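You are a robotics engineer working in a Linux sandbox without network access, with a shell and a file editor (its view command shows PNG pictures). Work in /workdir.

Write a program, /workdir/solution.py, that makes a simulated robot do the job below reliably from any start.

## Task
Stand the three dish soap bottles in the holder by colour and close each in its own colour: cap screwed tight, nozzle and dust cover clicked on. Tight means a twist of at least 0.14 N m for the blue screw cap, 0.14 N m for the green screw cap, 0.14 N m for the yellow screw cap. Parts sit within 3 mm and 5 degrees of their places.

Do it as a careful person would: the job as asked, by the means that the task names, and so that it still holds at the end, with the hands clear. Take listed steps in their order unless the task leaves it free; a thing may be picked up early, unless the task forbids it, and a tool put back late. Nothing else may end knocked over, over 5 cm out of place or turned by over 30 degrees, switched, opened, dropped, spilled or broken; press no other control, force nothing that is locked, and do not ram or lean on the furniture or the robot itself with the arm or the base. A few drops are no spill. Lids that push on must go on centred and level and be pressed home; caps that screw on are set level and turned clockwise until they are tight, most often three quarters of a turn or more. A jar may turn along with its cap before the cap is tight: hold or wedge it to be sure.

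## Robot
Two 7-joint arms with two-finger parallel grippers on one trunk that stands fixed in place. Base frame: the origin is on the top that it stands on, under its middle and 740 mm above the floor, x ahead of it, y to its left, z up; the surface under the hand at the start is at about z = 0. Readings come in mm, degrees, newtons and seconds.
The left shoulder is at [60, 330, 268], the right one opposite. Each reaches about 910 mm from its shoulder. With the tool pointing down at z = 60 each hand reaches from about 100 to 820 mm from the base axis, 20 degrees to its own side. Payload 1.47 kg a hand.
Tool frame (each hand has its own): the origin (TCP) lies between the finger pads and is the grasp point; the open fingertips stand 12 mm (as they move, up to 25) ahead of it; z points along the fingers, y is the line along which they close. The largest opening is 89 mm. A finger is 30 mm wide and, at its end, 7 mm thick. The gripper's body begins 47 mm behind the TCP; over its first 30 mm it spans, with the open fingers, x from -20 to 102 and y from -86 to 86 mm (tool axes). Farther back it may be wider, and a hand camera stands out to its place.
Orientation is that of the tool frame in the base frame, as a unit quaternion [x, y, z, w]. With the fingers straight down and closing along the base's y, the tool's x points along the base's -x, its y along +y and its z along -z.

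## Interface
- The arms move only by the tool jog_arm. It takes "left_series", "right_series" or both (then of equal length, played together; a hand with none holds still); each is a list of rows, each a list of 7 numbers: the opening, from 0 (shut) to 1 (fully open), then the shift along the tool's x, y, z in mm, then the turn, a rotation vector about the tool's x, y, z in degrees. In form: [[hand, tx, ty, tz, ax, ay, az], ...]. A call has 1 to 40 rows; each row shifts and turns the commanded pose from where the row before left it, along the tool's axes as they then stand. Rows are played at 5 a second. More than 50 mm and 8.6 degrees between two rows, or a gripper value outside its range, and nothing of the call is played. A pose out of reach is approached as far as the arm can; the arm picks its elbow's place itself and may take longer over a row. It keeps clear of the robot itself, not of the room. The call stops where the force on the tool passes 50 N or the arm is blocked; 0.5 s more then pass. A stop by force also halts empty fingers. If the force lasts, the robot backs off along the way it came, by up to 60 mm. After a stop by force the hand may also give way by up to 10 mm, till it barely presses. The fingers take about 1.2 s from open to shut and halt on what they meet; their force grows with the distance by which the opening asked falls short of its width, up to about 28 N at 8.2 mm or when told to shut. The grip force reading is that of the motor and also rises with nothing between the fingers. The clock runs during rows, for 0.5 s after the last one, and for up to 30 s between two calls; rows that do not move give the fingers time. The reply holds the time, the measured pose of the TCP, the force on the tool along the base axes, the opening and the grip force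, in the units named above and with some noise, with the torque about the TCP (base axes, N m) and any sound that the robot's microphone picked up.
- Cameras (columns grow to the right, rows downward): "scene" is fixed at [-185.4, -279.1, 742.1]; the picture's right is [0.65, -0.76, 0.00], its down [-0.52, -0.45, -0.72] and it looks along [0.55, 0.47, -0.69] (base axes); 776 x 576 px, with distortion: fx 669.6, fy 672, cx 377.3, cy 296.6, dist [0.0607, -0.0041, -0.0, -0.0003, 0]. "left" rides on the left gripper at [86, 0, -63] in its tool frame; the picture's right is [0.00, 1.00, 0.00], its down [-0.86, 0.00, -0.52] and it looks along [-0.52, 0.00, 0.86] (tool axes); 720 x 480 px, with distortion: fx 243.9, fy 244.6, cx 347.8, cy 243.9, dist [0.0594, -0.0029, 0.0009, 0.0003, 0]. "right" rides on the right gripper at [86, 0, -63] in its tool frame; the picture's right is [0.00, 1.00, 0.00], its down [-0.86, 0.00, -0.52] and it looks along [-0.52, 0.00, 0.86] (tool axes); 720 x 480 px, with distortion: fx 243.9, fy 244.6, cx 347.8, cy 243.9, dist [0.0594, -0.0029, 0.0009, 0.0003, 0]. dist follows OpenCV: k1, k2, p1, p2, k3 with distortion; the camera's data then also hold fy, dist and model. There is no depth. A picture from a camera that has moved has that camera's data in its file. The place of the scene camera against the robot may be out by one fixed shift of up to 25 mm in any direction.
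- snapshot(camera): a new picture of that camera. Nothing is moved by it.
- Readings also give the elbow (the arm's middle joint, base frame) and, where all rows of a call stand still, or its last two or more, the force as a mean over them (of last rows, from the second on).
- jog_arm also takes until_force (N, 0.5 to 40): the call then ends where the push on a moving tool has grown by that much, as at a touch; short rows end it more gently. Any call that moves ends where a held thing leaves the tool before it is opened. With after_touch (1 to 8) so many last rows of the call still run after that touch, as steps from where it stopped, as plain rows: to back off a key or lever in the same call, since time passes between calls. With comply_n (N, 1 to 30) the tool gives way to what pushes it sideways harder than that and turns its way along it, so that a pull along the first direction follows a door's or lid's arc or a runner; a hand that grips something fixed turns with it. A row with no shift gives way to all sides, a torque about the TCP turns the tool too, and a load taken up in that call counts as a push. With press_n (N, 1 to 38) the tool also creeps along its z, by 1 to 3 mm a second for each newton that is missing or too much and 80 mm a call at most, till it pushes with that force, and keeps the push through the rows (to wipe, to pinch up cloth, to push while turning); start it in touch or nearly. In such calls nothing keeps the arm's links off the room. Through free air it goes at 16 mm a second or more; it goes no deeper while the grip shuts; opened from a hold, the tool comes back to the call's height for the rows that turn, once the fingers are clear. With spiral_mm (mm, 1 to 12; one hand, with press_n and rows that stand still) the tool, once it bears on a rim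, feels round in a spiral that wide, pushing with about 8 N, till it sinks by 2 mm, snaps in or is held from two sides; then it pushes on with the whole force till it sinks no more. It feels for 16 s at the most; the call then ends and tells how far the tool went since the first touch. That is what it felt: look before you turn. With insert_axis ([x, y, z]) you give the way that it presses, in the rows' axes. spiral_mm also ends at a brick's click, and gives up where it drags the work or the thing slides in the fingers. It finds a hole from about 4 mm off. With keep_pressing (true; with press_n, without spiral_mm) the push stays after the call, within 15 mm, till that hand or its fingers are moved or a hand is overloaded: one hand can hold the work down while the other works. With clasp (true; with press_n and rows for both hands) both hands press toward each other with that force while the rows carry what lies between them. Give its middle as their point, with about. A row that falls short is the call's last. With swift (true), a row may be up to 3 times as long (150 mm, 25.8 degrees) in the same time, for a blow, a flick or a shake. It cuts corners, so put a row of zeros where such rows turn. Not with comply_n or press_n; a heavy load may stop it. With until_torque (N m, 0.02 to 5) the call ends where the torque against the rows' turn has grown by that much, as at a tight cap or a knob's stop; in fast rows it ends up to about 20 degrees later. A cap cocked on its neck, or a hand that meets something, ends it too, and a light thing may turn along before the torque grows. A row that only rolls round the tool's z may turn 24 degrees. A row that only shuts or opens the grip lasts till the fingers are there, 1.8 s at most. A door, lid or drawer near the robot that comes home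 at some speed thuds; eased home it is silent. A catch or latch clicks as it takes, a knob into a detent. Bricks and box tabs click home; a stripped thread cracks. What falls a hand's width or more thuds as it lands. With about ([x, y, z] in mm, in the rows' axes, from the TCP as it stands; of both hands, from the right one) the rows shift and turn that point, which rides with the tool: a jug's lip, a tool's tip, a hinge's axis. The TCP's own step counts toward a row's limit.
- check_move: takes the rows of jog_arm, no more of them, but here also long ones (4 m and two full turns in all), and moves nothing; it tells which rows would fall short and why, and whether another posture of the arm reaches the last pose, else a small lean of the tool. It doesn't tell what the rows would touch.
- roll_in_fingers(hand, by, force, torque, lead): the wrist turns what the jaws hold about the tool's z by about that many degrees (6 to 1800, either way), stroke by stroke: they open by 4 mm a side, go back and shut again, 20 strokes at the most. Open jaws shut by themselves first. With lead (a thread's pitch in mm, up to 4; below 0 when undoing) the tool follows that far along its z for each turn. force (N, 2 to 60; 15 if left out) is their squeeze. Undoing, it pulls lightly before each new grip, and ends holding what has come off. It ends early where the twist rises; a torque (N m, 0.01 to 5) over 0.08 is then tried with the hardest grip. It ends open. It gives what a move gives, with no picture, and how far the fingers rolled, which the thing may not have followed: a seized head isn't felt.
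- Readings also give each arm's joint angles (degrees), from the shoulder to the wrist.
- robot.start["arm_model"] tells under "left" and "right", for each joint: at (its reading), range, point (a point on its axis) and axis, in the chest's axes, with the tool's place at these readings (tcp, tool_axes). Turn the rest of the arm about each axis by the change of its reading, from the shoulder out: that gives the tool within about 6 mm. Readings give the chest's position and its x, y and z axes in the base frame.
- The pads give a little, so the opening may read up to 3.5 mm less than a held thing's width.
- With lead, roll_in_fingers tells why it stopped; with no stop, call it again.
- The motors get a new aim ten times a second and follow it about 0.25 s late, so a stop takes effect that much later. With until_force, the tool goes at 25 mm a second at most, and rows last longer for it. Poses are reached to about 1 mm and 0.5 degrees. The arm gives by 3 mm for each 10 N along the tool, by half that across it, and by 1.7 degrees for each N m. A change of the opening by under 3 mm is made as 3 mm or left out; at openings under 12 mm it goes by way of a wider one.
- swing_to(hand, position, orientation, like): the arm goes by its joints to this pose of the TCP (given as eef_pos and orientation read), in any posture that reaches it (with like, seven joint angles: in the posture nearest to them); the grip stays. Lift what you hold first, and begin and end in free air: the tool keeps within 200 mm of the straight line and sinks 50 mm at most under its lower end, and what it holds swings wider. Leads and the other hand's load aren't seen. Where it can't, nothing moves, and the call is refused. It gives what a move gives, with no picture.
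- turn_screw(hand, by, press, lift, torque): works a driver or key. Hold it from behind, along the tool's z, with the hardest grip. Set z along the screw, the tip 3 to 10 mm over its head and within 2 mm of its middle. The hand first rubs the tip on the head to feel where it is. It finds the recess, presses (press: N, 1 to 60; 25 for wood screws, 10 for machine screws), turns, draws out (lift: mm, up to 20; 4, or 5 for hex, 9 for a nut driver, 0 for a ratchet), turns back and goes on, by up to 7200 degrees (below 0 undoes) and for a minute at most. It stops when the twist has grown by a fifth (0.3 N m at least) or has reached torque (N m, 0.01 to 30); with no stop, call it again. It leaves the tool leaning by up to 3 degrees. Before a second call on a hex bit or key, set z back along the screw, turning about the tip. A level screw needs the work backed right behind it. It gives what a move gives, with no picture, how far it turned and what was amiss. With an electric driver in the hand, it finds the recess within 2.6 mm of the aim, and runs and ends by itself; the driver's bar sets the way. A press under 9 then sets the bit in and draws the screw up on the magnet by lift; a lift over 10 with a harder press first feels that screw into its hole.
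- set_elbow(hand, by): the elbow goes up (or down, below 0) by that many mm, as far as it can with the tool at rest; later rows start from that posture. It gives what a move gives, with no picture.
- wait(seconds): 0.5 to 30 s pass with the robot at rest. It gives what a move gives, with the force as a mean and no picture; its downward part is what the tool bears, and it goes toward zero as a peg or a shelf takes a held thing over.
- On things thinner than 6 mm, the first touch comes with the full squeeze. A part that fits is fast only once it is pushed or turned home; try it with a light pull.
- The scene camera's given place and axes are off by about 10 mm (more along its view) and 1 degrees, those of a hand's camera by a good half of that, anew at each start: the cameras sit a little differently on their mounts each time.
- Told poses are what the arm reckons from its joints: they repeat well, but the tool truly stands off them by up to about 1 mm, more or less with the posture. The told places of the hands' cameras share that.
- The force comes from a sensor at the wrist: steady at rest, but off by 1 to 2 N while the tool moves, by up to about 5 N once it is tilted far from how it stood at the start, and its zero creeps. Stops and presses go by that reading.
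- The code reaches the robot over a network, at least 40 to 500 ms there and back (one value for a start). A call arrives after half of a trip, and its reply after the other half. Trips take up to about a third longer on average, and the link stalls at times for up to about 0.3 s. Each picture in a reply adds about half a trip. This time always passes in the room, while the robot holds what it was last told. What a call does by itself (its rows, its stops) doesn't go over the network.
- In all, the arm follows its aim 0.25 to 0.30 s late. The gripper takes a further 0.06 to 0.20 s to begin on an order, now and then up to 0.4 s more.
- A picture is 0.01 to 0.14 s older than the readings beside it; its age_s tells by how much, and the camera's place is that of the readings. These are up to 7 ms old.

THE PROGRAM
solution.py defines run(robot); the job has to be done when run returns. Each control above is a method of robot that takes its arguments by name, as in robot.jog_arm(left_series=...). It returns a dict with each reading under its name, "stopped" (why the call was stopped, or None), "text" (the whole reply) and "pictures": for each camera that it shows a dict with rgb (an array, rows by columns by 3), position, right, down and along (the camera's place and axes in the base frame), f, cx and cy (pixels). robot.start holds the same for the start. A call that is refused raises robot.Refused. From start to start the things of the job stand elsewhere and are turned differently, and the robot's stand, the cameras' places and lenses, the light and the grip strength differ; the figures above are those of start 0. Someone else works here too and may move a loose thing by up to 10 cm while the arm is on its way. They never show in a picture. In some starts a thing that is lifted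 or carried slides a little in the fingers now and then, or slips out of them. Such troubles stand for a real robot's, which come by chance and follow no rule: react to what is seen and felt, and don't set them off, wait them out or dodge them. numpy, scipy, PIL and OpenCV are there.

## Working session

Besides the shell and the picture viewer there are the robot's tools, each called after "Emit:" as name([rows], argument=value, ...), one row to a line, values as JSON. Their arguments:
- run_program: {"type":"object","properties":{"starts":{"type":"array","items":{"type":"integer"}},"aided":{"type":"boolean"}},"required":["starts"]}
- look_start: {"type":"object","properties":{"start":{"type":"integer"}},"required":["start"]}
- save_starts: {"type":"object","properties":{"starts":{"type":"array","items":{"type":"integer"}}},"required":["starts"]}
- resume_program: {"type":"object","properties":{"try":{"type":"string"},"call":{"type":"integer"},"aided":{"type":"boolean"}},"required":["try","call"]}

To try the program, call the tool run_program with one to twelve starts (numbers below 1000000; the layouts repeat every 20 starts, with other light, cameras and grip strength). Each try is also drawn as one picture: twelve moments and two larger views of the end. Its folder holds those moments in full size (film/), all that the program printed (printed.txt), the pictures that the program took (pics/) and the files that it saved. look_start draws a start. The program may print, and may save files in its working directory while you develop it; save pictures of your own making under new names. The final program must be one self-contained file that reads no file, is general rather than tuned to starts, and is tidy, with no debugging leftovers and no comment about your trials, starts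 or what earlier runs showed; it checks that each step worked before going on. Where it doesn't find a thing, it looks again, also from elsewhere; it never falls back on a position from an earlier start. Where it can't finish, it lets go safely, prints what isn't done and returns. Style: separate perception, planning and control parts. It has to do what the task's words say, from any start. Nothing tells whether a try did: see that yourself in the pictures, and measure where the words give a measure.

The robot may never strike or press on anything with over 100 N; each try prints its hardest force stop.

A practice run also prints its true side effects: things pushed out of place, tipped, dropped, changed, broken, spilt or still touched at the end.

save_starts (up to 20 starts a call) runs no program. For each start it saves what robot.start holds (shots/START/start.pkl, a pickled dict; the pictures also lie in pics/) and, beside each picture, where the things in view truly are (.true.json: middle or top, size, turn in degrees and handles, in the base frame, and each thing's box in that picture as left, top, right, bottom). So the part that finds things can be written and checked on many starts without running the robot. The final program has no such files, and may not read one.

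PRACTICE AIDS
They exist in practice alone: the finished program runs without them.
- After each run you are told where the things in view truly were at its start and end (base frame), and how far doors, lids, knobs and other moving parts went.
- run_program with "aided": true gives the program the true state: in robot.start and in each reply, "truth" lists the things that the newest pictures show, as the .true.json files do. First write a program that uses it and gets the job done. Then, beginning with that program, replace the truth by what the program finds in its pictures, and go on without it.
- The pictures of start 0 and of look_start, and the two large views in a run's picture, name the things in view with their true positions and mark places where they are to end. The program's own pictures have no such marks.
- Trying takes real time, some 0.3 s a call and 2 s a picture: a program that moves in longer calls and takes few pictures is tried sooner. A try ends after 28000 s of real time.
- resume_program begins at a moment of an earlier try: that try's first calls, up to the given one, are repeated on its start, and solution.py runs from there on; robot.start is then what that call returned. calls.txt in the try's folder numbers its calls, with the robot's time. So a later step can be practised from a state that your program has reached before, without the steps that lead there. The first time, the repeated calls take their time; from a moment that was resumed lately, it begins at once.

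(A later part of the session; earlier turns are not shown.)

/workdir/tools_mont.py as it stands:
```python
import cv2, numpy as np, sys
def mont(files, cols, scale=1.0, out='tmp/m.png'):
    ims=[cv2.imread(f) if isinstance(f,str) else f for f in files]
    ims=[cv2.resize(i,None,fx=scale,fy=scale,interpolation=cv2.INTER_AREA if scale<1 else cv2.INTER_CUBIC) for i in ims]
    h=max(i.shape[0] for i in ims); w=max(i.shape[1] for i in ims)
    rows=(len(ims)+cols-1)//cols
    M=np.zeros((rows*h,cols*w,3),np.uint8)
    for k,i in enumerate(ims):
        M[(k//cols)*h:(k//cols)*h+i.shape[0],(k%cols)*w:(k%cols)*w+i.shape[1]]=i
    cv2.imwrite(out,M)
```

View /workdir/tmp/m0.png

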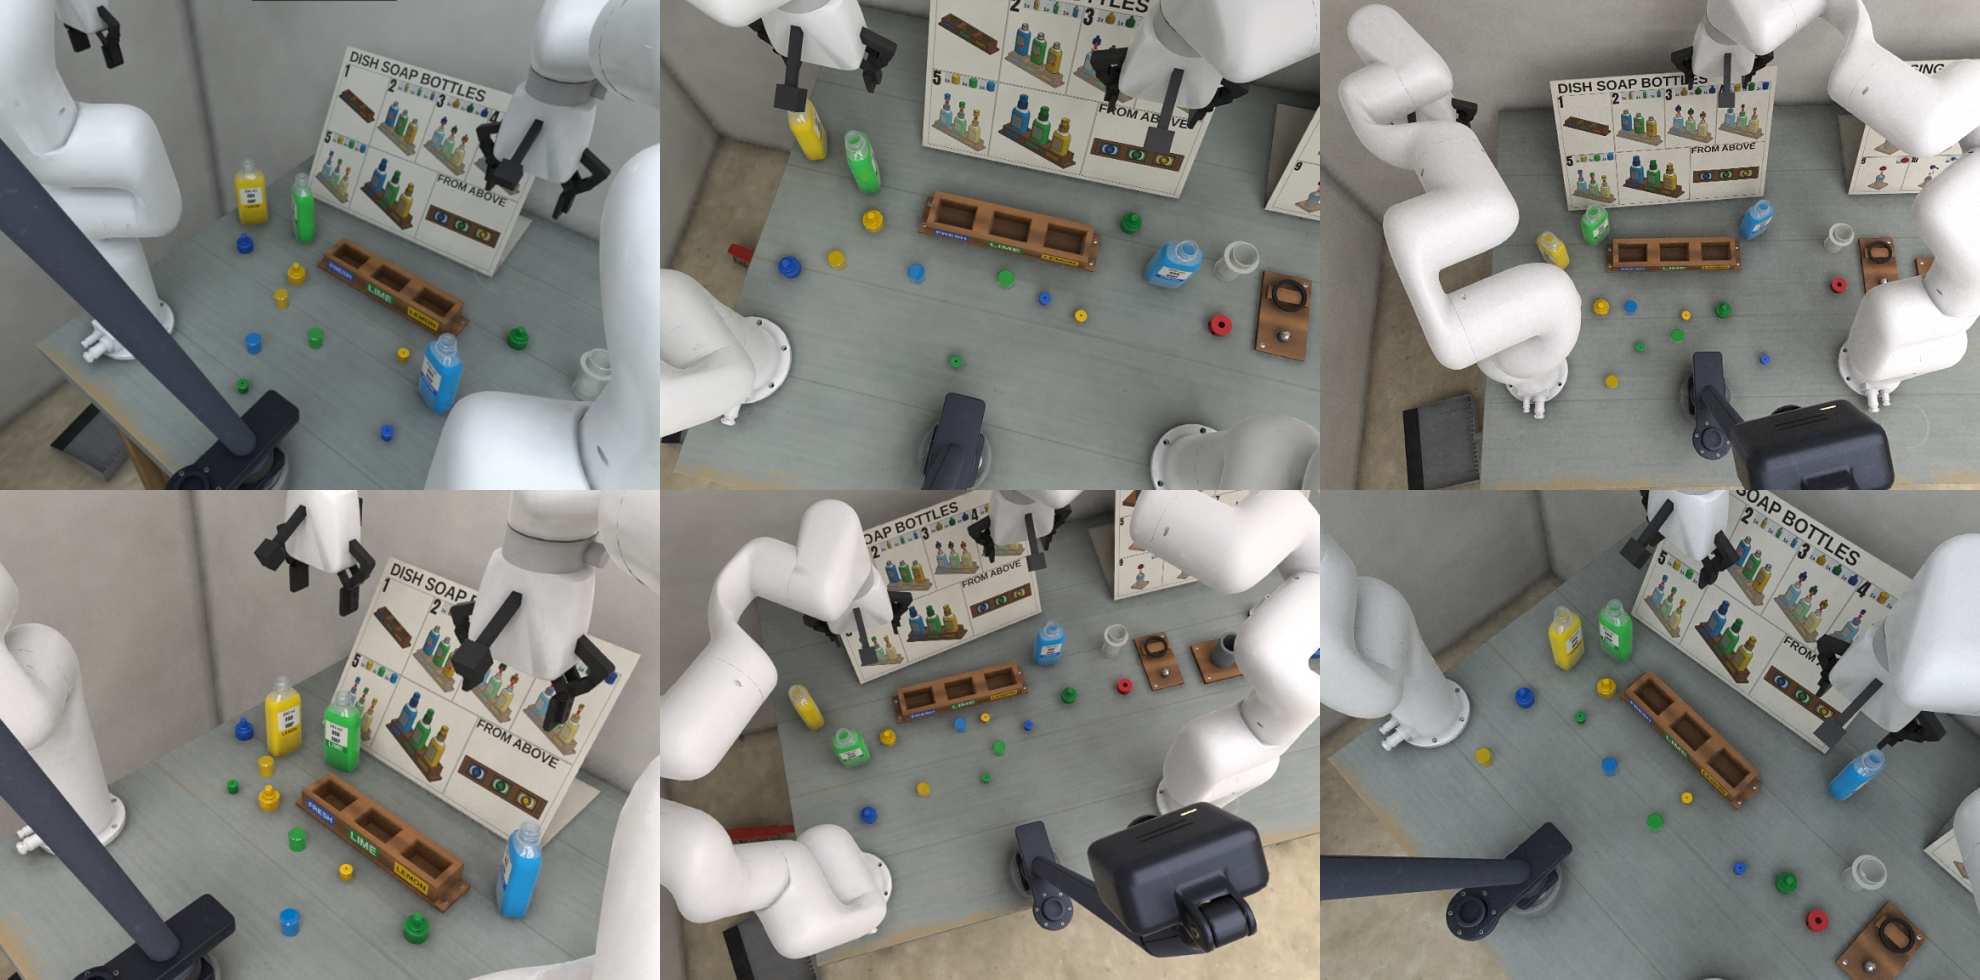

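View /workdir/tmp/m1.png

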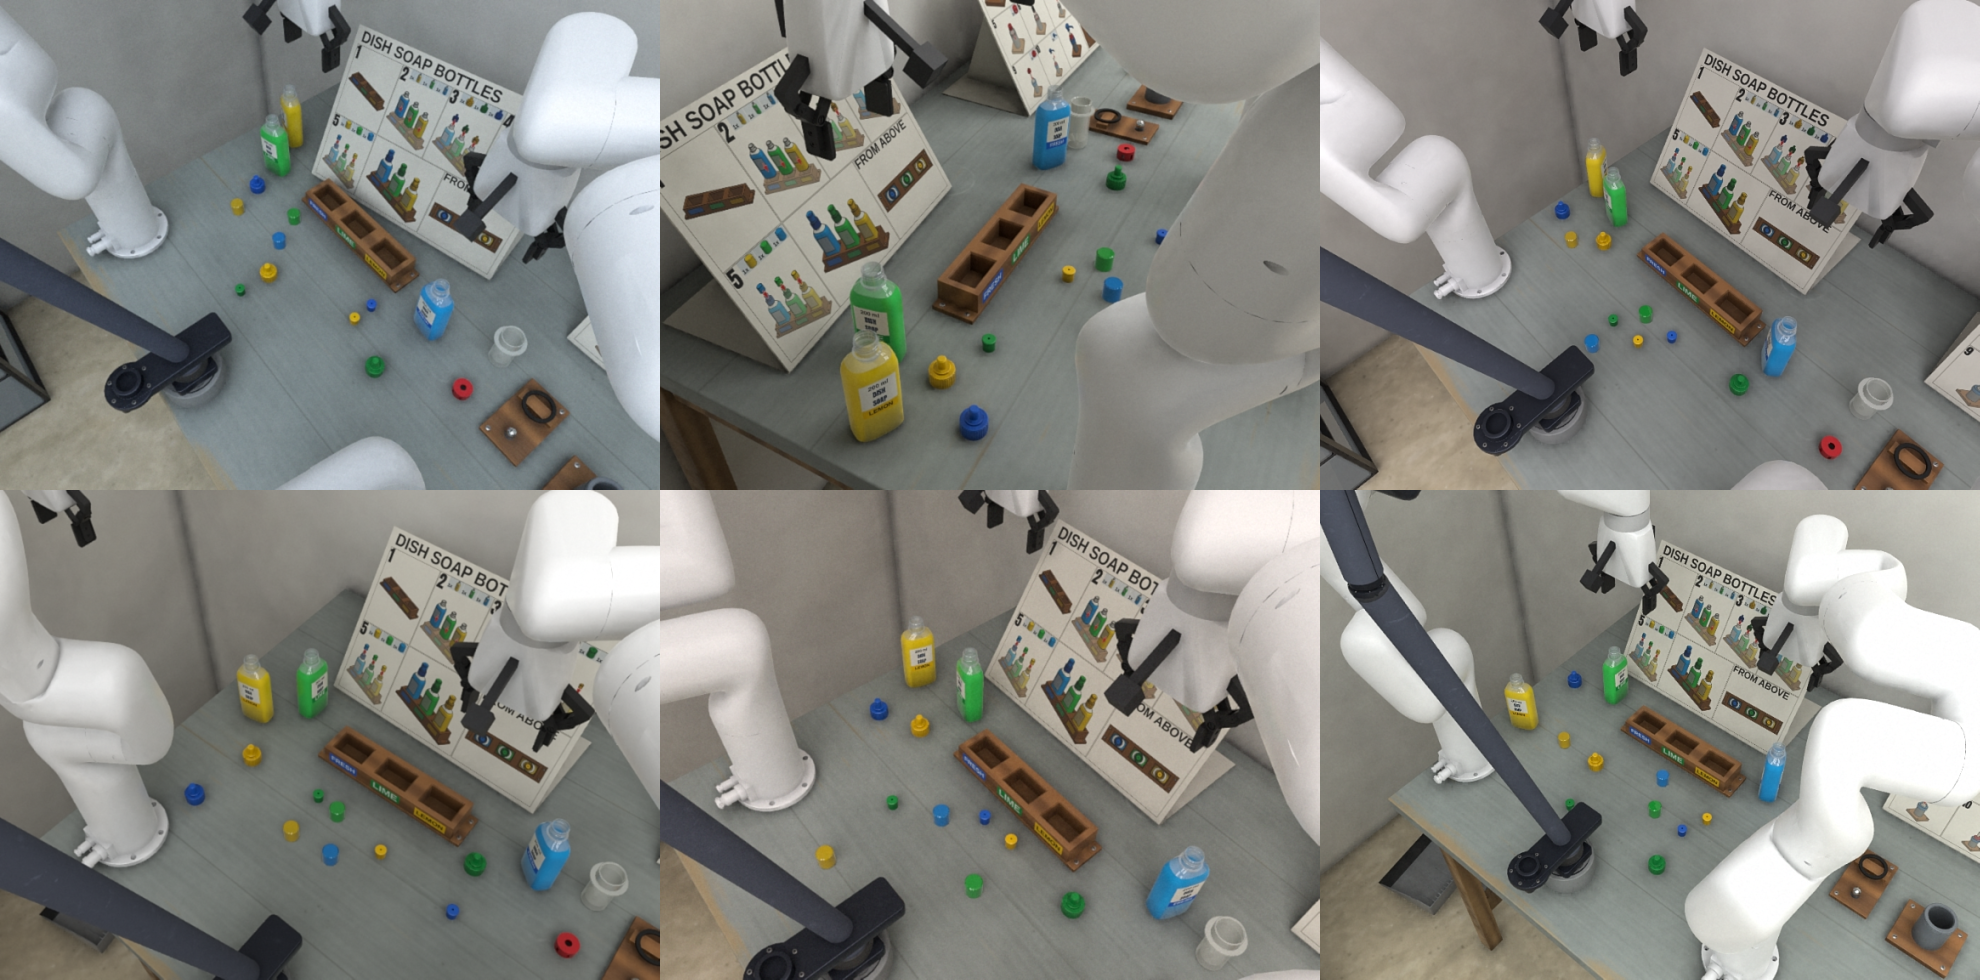

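View /workdir/tmp/m2.png

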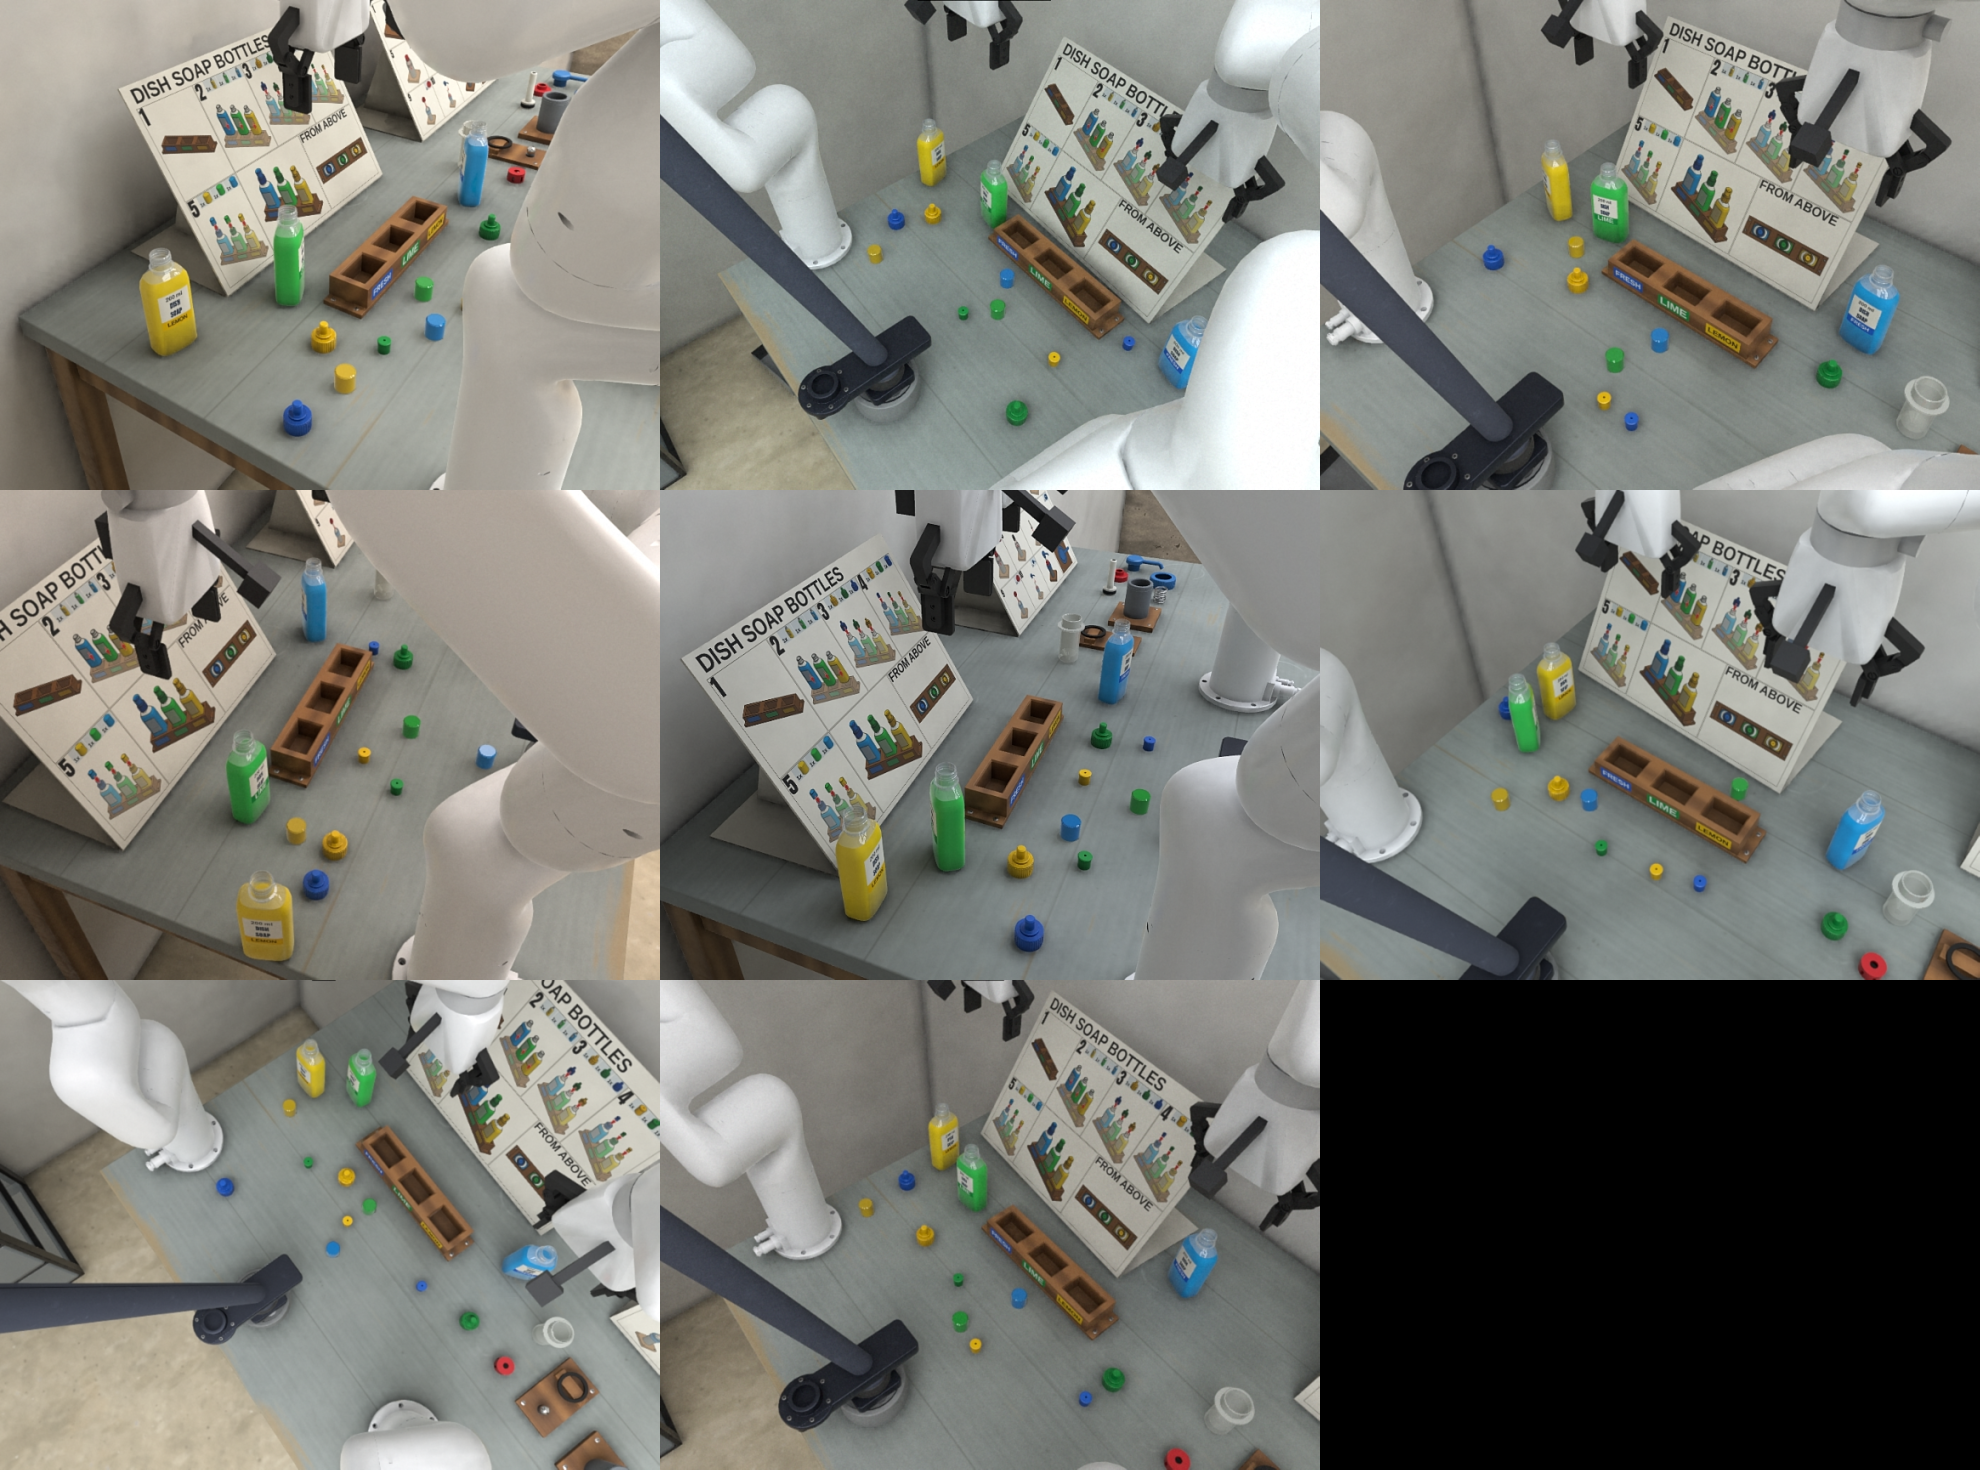

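```bash
cd /workdir; mkdir -p dev; cat > dev/lib0.py <<'E'
import numpy as np, cv2, pickle, time, os
from scipy.spatial.transform import Rotation as Rot
def down(yaw=0.0, pitch=0.0):
    """tool down; yaw about base z; pitch tilts fingers forward (+) about tool y"""
    R0=np.array([[-1,0,0],[0,1,0],[0,0,-1.]])
    return Rot.from_euler('z',yaw,degrees=True).as_matrix()@R0@Rot.from_euler('y',-pitch,degrees=True).as_matrix()
class Bot:
    def __init__(s,robot):
        s.r=robot; s.last=robot.start; s.n=0
        s.grip={h:min(1.0,s.last[h+'_gripper_width']/88.8) for h in ('left','right')}
    def pose(s,h):
        return np.array(s.last[h+'_eef_pos'],float), Rot.from_quat(s.last[h+'_orientation']).as_matrix()
    def rows(s,h,p,R,g=None,step=45,astep=8,frm=None):
        p0,R0=frm or s.pose(h)
        if g is not None: s.grip[h]=g
        rv=Rot.from_matrix(R0.T@R).as_rotvec()
        n=max(1,int(np.ceil(max(np.linalg.norm(p-p0)/step,np.degrees(np.linalg.norm(rv))/astep))))
        out=[]
        for i in range(n):
            Ri=R0@Rot.from_rotvec(rv*i/n).as_matrix()
            out.append([s.grip[h]]+list(Ri.T@(p-p0)/n)+list(np.degrees(rv)/n))
        return [[float(x) for x in r] for r in out]
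    def call(s,name,verbose=True,**k):
        r=getattr(s.r,name)(**k)
        if 'left_eef_pos' in r or 'right_eef_pos' in r: s.last={**s.last,**r}
        if verbose: print('>>',name,{a:b for a,b in k.items() if 'series' not in a},'pics',list((r.get('pictures') or {}).keys()),'stopped',r.get('stopped'))
        return r
    def move(s,h,p,R,g=None,step=45,astep=8,**k):
        rows=s.rows(h,np.array(p,float),R,g,step,astep)
        while rows:
            r=s.call('jog_arm',**{h+'_series':rows[:40]},**k); rows=rows[40:]
        pp,RR=s.pose(h)
        print('   ',h,'t',r.get('t'),'want',np.round(p,1),'err',np.round(pp-p,1),np.round(np.degrees(Rot.from_matrix(RR@R.T).as_rotvec()),2),'F',r[h+'_force'],'T',r[h+'_torque'],'w',r[h+'_gripper_width'],r[h+'_finger_force'],'q',r[h+'_joint angles'])
        return r
    def snap(s,c,tag=''):
        r=s.r.snapshot(camera=c)
        pic=r['pictures'][c]
        s.n+=1
        pickle.dump({'pic':pic,'state':{k:v for k,v in s.last.items() if k not in('pictures',)},'truth':r.get('truth')},open(f'snap_{s.n:03d}_{c}_{tag}.pkl','wb'))
        return r
E
cat dev/lib0.py > solution.py; cat >> solution.py <<'E'
def run(robot):
    b=Bot(robot)
    print(os.getcwd(), [a for a in dir(robot) if not a.startswith('_')])
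    r=b.move('right',[380,-60,260],down(0))
    print(r['text']); print(r.keys())
    r=b.snap('right','a'); print(r['text']); print(r.keys())
    r=b.call('check_move',right_series=[[1,0,0,100,0,0,0],[1,300,0,0,0,0,0]]); print(r)
    b.move('right',[400,100,230],down(0,35)); b.snap('right','leaf')
    b.move('right',[380,40,200],down(0,0)); b.snap('right','holder')
    b.move('right',[370,30,100],down(0,0)); b.snap('right','holder2')
    b.move('right',[370,30,230],down(0,0))
    b.move('right',[260,30,230],down(0,-25)); b.snap('right','top')
    b.move('right',[289,-46,230],down(-60,0)); 
    b.move('right',[226,80,200],down(0,0)); 
    b.move('right',[226,80,45],down(0,0)); b.snap('right','cover')
    b.move('right',[226,80,230],down(0,0)); 
    b.move('right',[261,-121,230],down(0,0)); 
    b.move('right',[261,-121,165],down(-25,0)); b.snap('right','bottle')
    b.move('right',[261,-121,230],down(0,0)); 
    b.move('right',[431,-169,230],down(0,0)); 
    b.move('right',[431,-169,70],down(0,0)); b.snap('right','cap')
    b.move('right',[431,-169,30],down(0,0)); b.snap('right','cap')
    b.move('right',[431,-169,250],down(0,0)); 
    b.move('left',[250,300,260],down(0,0)); b.snap('left','l'); b.snap('scene')
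E
```

```text
(no output)
```

Emit:
run_program(starts=[0], aided=true)

```text
start 0: the program ran to its end; ended at 36 s after 30 calls; force stops 0; side effects: none; picture: runs/002_start0/film.png
truly, at the start (base frame, mm): blue dish soap bottle middle [261.0, -121.0, 69.0], turned -115.0 degrees; green dish soap bottle middle [413.0, 267.0, 69.0], turned 55.0 degrees; yellow dish soap bottle middle [382.0, 373.0, 69.0], turned -43.0 degrees; blue screw cap middle [311.0, 326.0, 18.0], turned -68.0 degrees; blue nozzle middle [165.0, -101.0, 9.0], turned 86.0 degrees; blue dust cover middle [155.0, 150.0, 13.0], turned -84.0 degrees; green screw cap middle [431.0, -169.0, 18.0], turned -109.0 degrees; green nozzle middle [90.0, 109.0, 9.0], turned 19.0 degrees; green dust cover middle [226.0, 80.0, 13.0], turned 13.0 degrees; yellow screw cap middle [313.0, 198.0, 18.0], turned -101.0 degrees; yellow nozzle middle [289.0, -46.0, 9.0], turned -115.0 degrees; yellow dust cover middle [253.0, 180.0, 13.0], turned -158.0 degrees; pump barrel middle [410.0, -285.0, 42.0], turned -90.0 degrees; ball cage middle [320.0, -285.0, 9.0], turned -90.0 degrees; leaflet middle [617.0, 144.0, 133.0], turned -86.0 degrees; gasket middle [387.0, -375.0, 19.0], turned -90.0 degrees
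truly, at the end (base frame, mm): blue dish soap bottle middle [261.0, -121.0, 69.0], turned -115.0 degrees; green dish soap bottle middle [413.0, 267.0, 69.0], turned 55.0 degrees; yellow dish soap bottle middle [382.0, 373.0, 69.0], turned -43.0 degrees; blue screw cap middle [311.0, 326.0, 18.0], turned -68.0 degrees; blue nozzle middle [165.0, -101.0, 9.0], turned 86.0 degrees; blue dust cover middle [155.0, 150.0, 13.0], turned -84.0 degrees; green screw cap middle [431.0, -169.0, 18.0], turned -109.0 degrees; green nozzle middle [90.0, 109.0, 9.0], turned 19.0 degrees; green dust cover middle [226.0, 80.0, 13.0], turned 13.0 degrees; yellow screw cap middle [313.0, 198.0, 18.0], turned -101.0 degrees; yellow nozzle middle [289.0, -46.0, 9.0], turned -115.0 degrees; yellow dust cover middle [253.0, 180.0, 13.0], turned -158.0 degrees; pump barrel middle [410.0, -285.0, 42.0], turned -90.0 degrees; ball cage middle [320.0, -285.0, 9.0], turned -90.0 degrees; gasket middle [387.0, -375.0, 19.0], turned -90.0 degrees; valve ball middle [325.0, -375.0, 19.0], turned -90.0 degrees
ed None
    right t 14.2 want [289 -46 230] err [ 0.6 -0.2  0.1] [-0.1   0.06 -0.1 ] F [0.1, 0.1, 0.0] T [-0.02, 0.02, 0.0] w 88.8 0.1 q [22.8, -22.4, 25.5, 136.5, 10.4, 64.4, -77.9]
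>> jog_arm {} pics [] stopped None
    right t 16.5 want [226  80 200] err [-1.   0.3 -0.4] [-0.23  0.23  0.34] F [0.0, -0.1, -0.5] T [0.03, 0.0, 0.0] w 88.8 0.1 q [35.0, -3.8, 32.5, 125.3, 2.5, 58.2, -114.2]
>> jog_arm {} pics [] stopped None
    right t 18.1 want [226  80  45] err [1.4 0.3 0.9] [ 0.   -0.34  0.  ] F [-0.4, -0.1, 0.2] T [0.02, -0.07, 0.0] w 88.8 0.1 q [37.4, 15.4, 29.8, 134.1, -14.6, 33.2, -101.4]
>> jog_arm {} pics [] stopped None
    right t 20.3 want [226  80 230] err [-0.7 -1.2 -0.5] [ 0.23 -0.34 -0.11] F [-0.3, -0.4, -0.1] T [0.04, -0.02, 0.0] w 88.8 0.1 q [33.3, -6.7, 33.5, 122.9, 4.0, 62.4, -115.1]
>> jog_arm {} pics [] stopped None
    right t 22.2 want [ 261 -121  230] err [ 0.1  0.1 -0.3] [0.11 0.34 0.  ] F [0.2, -0.1, -0.2] T [0.01, 0.02, 0.0] w 88.8 0.0 q [31.2, -37.3, 12.5, 148.5, 8.4, 68.5, -142.0]
>> jog_arm {} pics [] stopped None
    right t 23.8 want [ 261 -121  165] err [0.1 0.3 0. ] [-0.22  0.05 -0.18] F [0.0, 0.1, 0.0] T [0.0, 0.0, 0.0] w 88.8 0.0 q [26.6, -33.6, 19.3, 156.5, 12.4, 56.4, -118.9]
>> jog_arm {} pics [] stopped None
    right t 25.8 want [ 261 -121  230] err [-0.1  0.   0.6] [ 0.11 -0.23  0.11] F [0.2, -0.2, 0.3] T [0.04, 0.03, 0.0] w 88.8 0.1 q [32.4, -37.6, 11.7, 148.8, 7.6, 68.2, -141.1]
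>> jog_arm {} pics [] stopped None
    right t 27.3 want [ 431 -169  230] err [ 0.3 -0.9 -1.7] [0.11 0.34 0.  ] F [0.1, 0.0, -0.6] T [0.0, 0.02, -0.01] w 88.8 0.0 q [24.3, -12.1, -1.0, 129.6, 0.0, 62.7, -156.7]
>> jog_arm {} pics [] stopped None
    right t 28.9 want [ 431 -169   70] err [0.4 0.5 0.3] [-0.23 -0.11  0.  ] F [0.3, 0.0, 0.2] T [0.01, 0.04, 0.0] w 88.8 0.2 q [24.2, 4.0, -0.6, 141.8, -0.3, 34.3, -156.2]
>> jog_arm {} pics [] stopped None
    right t 30.2 want [ 431 -169   30] err [ 0.2 -0.1  0.3] [-0.23 -0.11  0.  ] F [0.0, 0.3, -0.1] T [-0.05, 0.0, 0.0] w 88.8 0.0 q [23.9, 10.2, -0.4, 142.7, -0.3, 27.0, -156.2]
>> jog_arm {} pics [] stopped None
    right t 32.4 want [ 431 -169  250] err [-1.  -1.5 -0.9] [ 0.34 -0.23  0.  ] F [0.0, -0.2, -0.1] T [0.03, 0.01, 0.0] w 88.8 0.0 q [23.1, -13.8, 0.1, 127.9, 0.2, 65.5, -156.9]
>> jog_arm {} pics [] stopped None
    left t 35.0 want [250 300 260] err [-0.7  0.  -0.8] [0.23 0.11 0.  ] F [-0.1, 0.2, 0.0] T [-0.03, -0.02, 0.0] w 88.8 0.0 q [-28.8, -68.1, 22.9, 154.3, 21.0, 92.0, 160.9]
```

```bash
cd /workdir; ls -R runs/002_start0; head -c 5000 runs/002_start0/printed.txt; cat runs/002_start0/calls.txt | head -20
```

```text
runs/002_start0:
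calls.txt
film
film.png
pics
printed.txt
snap_001_right_a.pkl
snap_002_right_leaf.pkl
snap_003_right_holder.pkl
snap_004_right_holder2.pkl
snap_005_right_top.pkl
snap_006_right_cover.pkl
snap_007_right_bottle.pkl
snap_008_right_cap.pkl
snap_009_right_cap.pkl
snap_010_left_l.pkl
snap_011_scene_.pkl
solution.py

runs/002_start0/film:
00_0s.png
01_6s.png
02_6s.png
03_11s.png
04_17s.png
05_22s.png
06_22s.png
07_27s.png
08_32s.png
09_36s.png
10_36s.png
11_36s.png

runs/002_start0/pics:
000_left.json
000_left.png
000_right.json
000_right.png
000_scene.json
000_scene.png
002_right.json
002_right.png
005_right.json
005_right.png
008_right.json
008_right.png
010_right.json
010_right.png
014_right.json
014_right.png
019_right.json
019_right.png
024_right.json
024_right.png
029_right.json
029_right.png
031_right.json
031_right.png
035_left.json
035_left.png
036_scene.json
036_scene.png
/workdir/runs/002_start0 ['Refused', 'start']
>> jog_arm {} pics [] stopped None
    right t 1.3 want [380 -60 260] err [-0.6  0.1 -0.3] [ 0.   -0.11  0.11] F [0.1, 0.1, 0.0] T [-0.02, 0.02, 0.0] w 88.8 0.1 q [34.4, -11.0, 5.4, 123.3, 1.0, 67.6, -140.7]
t: 1.3
left_eef_pos: [304.3, 647.1, 294.0]
left_orientation: [0.001, 1.0, -0.001, -0.001]
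left_force: [0.0, -0.1, 0.0]
left_torque: [0.01, 0.0, 0.0]
left_gripper_width: 88.8
left_finger_force: 0.0
left_joint angles: [-39.8, -15.5, -11.1, 121.8, -3.1, 73.5, 130.2]
left_elbow: [32.0, 320.0, 564.0]
right_eef_pos: [379.4, -59.9, 259.7]
right_orientation: [-0.001, 1.0, 0.0, 0.001]
right_force: [0.1, 0.1, 0.0]
right_torque: [-0.02, 0.02, 0.0]
right_gripper_width: 88.8
right_finger_force: 0.1
right_joint angles: [34.4, -11.0, 5.4, 123.3, 1.0, 67.6, -140.7]
right_elbow: [54.0, -328.0, 566.0]
right joints allow a turn about the tool's z of: [320.0, -30.0]
chest position: [-0.0, -0.1, 268.1]
chest axes: [[1.0, 0.0, 0.0], [0.0, 1.0, 0.0], [0.0, 0.0, 1.0]]
dict_keys(['stopped', 'text', 't', 'left_eef_pos', 'left_orientation', 'left_force', 'left_torque', 'left_gripper_width', 'left_finger_force', 'left_joint angles', 'left_elbow', 'right_eef_pos', 'right_orientation', 'right_force', 'right_torque', 'right_gripper_width', 'right_finger_force', 'right_joint angles', 'right_elbow', "right joints allow a turn about the tool's z of", 'chest position', 'chest axes', 'truth', 'pictures'])
taken
dict_keys(['stopped', 'text', 'taken', 'truth', 'pictures'])
>> check_move {} pics [] stopped None
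{'stopped': None, 'text': 'every row is in reach', 'every row is in reach': '', 'truth': [{'name': 'blue dish soap bottle', 'centre': [261.0, -121.0, 69.0], 'size': [56.0, 36.0, 138.0], 'yaw': -115.0, 'tilt': 0, 'foot_top_z': [0.0, 138.0]}, {'name': 'green dish soap bottle', 'centre': [413.0, 267.0, 69.0], 'size': [56.0, 36.0, 138.0], 'yaw': 55.0, 'tilt': 0, 'foot_top_z': [0.0, 138.0]}, {'name': 'yellow dish soap bottle', 'centre': [382.0, 373.0, 69.0], 'size': [56.0, 36.0, 138.0], 'yaw': -43.0, 'tilt': 0, 'foot_top_z': [0.0, 138.0]}, {'name': 'blue screw cap', 'centre': [311.0, 326.0, 18.0], 'size': [31.0, 31.0, 36.0], 'yaw': -68.0, 'tilt': 0, 'foot_top_z': [0.0, 36.0]}, {'name': 'blue nozzle', 'centre': [165.0, -101.0, 9.0], 'size': [17.0, 17.0, 17.0], 'yaw': 86.0, 'tilt': 0, 'foot_top_z': [0.0, 17.0]}, {'name': 'blue dust cover', 'centre': [155.0, 150.0, 13.0], 'size': [26.0, 26.0, 25.0], 'yaw': -84.0, 'tilt': 0, 'foot_top_z': [0.0, 25.0]}, {'name': 'green screw cap', 'centre': [431.0, -169.0, 18.0], 'size': [31.0, 31.0, 36.0], 'yaw': -109.0, 'tilt': 0, 'foot_top_z': [0.0, 36.0]}, {'name': 'green nozzle', 'centre': [90.0, 109.0, 9.0], 'size': [17.0, 17.0, 17.0], 'yaw': 19.0, 'tilt': 0, 'foot_top_z': [0.0, 17.0]}, {'name': 'green dust cover', 'centre': [226.0, 80.0, 13.0], 'size': [26.0, 26.0, 25.0], 'yaw': 13.0, 'tilt': 0, 'foot_top_z': [0.0, 25.0]}, {'name': 'yellow screw cap', 'centre': [313.0, 198.0, 18.0], 'size': [31.0, 31.0, 36.0], 'yaw': -101.0, 'tilt': 0, 'foot_top_z': [0.0, 36.0]}, {'name': 'yellow nozzle', 'centre': [289.0, -46.0, 9.0], 'size': [17.0, 17.0, 17.0], 'yaw': -115.0, 'tilt': 0, 'foot_top_z': [0.0, 17.0]}, {'name': 'yellow dust cover', 'centre': [253.0, 180.0, 13.0], 'size': [26.0, 26.0, 25.0], 'yaw': -158.0, 'tilt': 0, 'foot_top_z': [0.0, 25.0]},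 {'name': 'pump barrel', 'centre': [410.0, -285.0, 42.0], 'size': [49.0, 49.0, 84.0], 'yaw': -90.0, 'tilt': 0, 'foot_top_z': [0.0, 84.0]}, {'name': 'ball cage', 'centre': [320.0, -285.0, 9.0], 'size': [30.0, 30.0, 18.0], 'yaw': -90.0, 'tilt': 0, 'foot_top_z': [0.0, 18.0]}, {'name': 'leaflet', 'centre': [617.0, 144.0, 133.0], 'size': [420.0, 193.0, 265.0], 'yaw': -86.0, 'tilt': 0, 'foot_top_z': [0.0, 265.0]}, {'name': 'gasket', 'centre': [387.0, -375.0, 19.0], 'size': [49.0, 49.0, 4.0], 'yaw': -90.0, 'tilt': 0, 'foot_top_z': [17.0, 21.0]}], 'pictures': {}}
>> jog_arm {} pics [] stopped None
    right t 3.9 want [400 100 230] err [1.1 0.9 0.4] [0.11 0.2  0.03] F [0.2, 0.3, 0.6] T [-0.01, 0.06, -0.01] w 88.8 0.1 q [40.5, 5.3, 20.9, 118.2, -45.2, 47.9, -90.4]
>> jog_arm {} pics [] stopped None
    right t 6.1 want [380  40 200] err [-0.6 -0.1  0.1] [ 0.   -0.34  0.23] F [-0.1, -0.1, 0.0] T [0.02, -0.01, 0.0] w 88.8 0.0 q [31.2, 5.3, 18.7, 115.7, -2.3, 59.1, -129.2]
>> jog_arm {} pics [] stopped None
    right t 7.8 want [370  30 100] err [ 0.  -1.  -0.2] [-0.23  0.46 -0.46] F [0.2, -0.1, 0.0] T [0.01, 0.03, 0.01] w 88.8 0.0 q [31.1, 12.2, 18.4, 125.3, -5.2, 43.7, -126.7]
>> jog_arm {} pics [] stopped None
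    right t 9.6 want [370  30 230] err [-0.4 -0.5 -0.2] [ 0.34 -0.11  0.  ] F [0.1, -0.3, -0.2] T [0.04, 0.02, 0.0] w 88.8 0.0 q [29.5, 0.7, 19.8, 116.0, -0.1, 63.0, -130.7]
>> jog_arm {} pics [] stopped None
    right t 11.2 want [260  30 230] err [-0.1  0.  -0.1] [-0.11 -0.04  0.02] F [-0.5, -0.2, -0.2] T [0.02, -0.05, -0.02] w 88.8 0.0 q [29.8, 1.1, 20.8, 115.4, 18.8, 80.6, -135.3]
>> jog_arm {} pics [] stopped None
    rig1 1.3 s jog_arm
2 1.5 s snapshot
3 1.9 s check_move
4 3.9 s jog_arm
5 4.2 s snapshot
6 6.1 s jog_arm
7 6.3 s snapshot
8 7.8 s jog_arm
9 8.1 s snapshot
10 9.6 s jog_arm
11 11.2 s jog_arm
12 11.5 s snapshot
13 14.2 s jog_arm
14 16.5 s jog_arm
15 18.1 s jog_arm
16 18.4 s snapshot
17 20.3 s jog_arm
18 22.2 s jog_arm
19 23.8 s jog_arm
20 24.1 s snapshot
```

```bash
cd /workdir; python3 -c "
from tools_mont import *
p='runs/002_start0/pics/'
mont([p+f for f in ['005_right.png','008_right.png','010_right.png','014_right.png']],2,1.3,'tmp/m0.png')
mont([p+f for f in ['019_right.png','024_right.png','029_right.png','031_right.png']],2,1.3,'tmp/m1.png')
"
```

```text
(no output)
```

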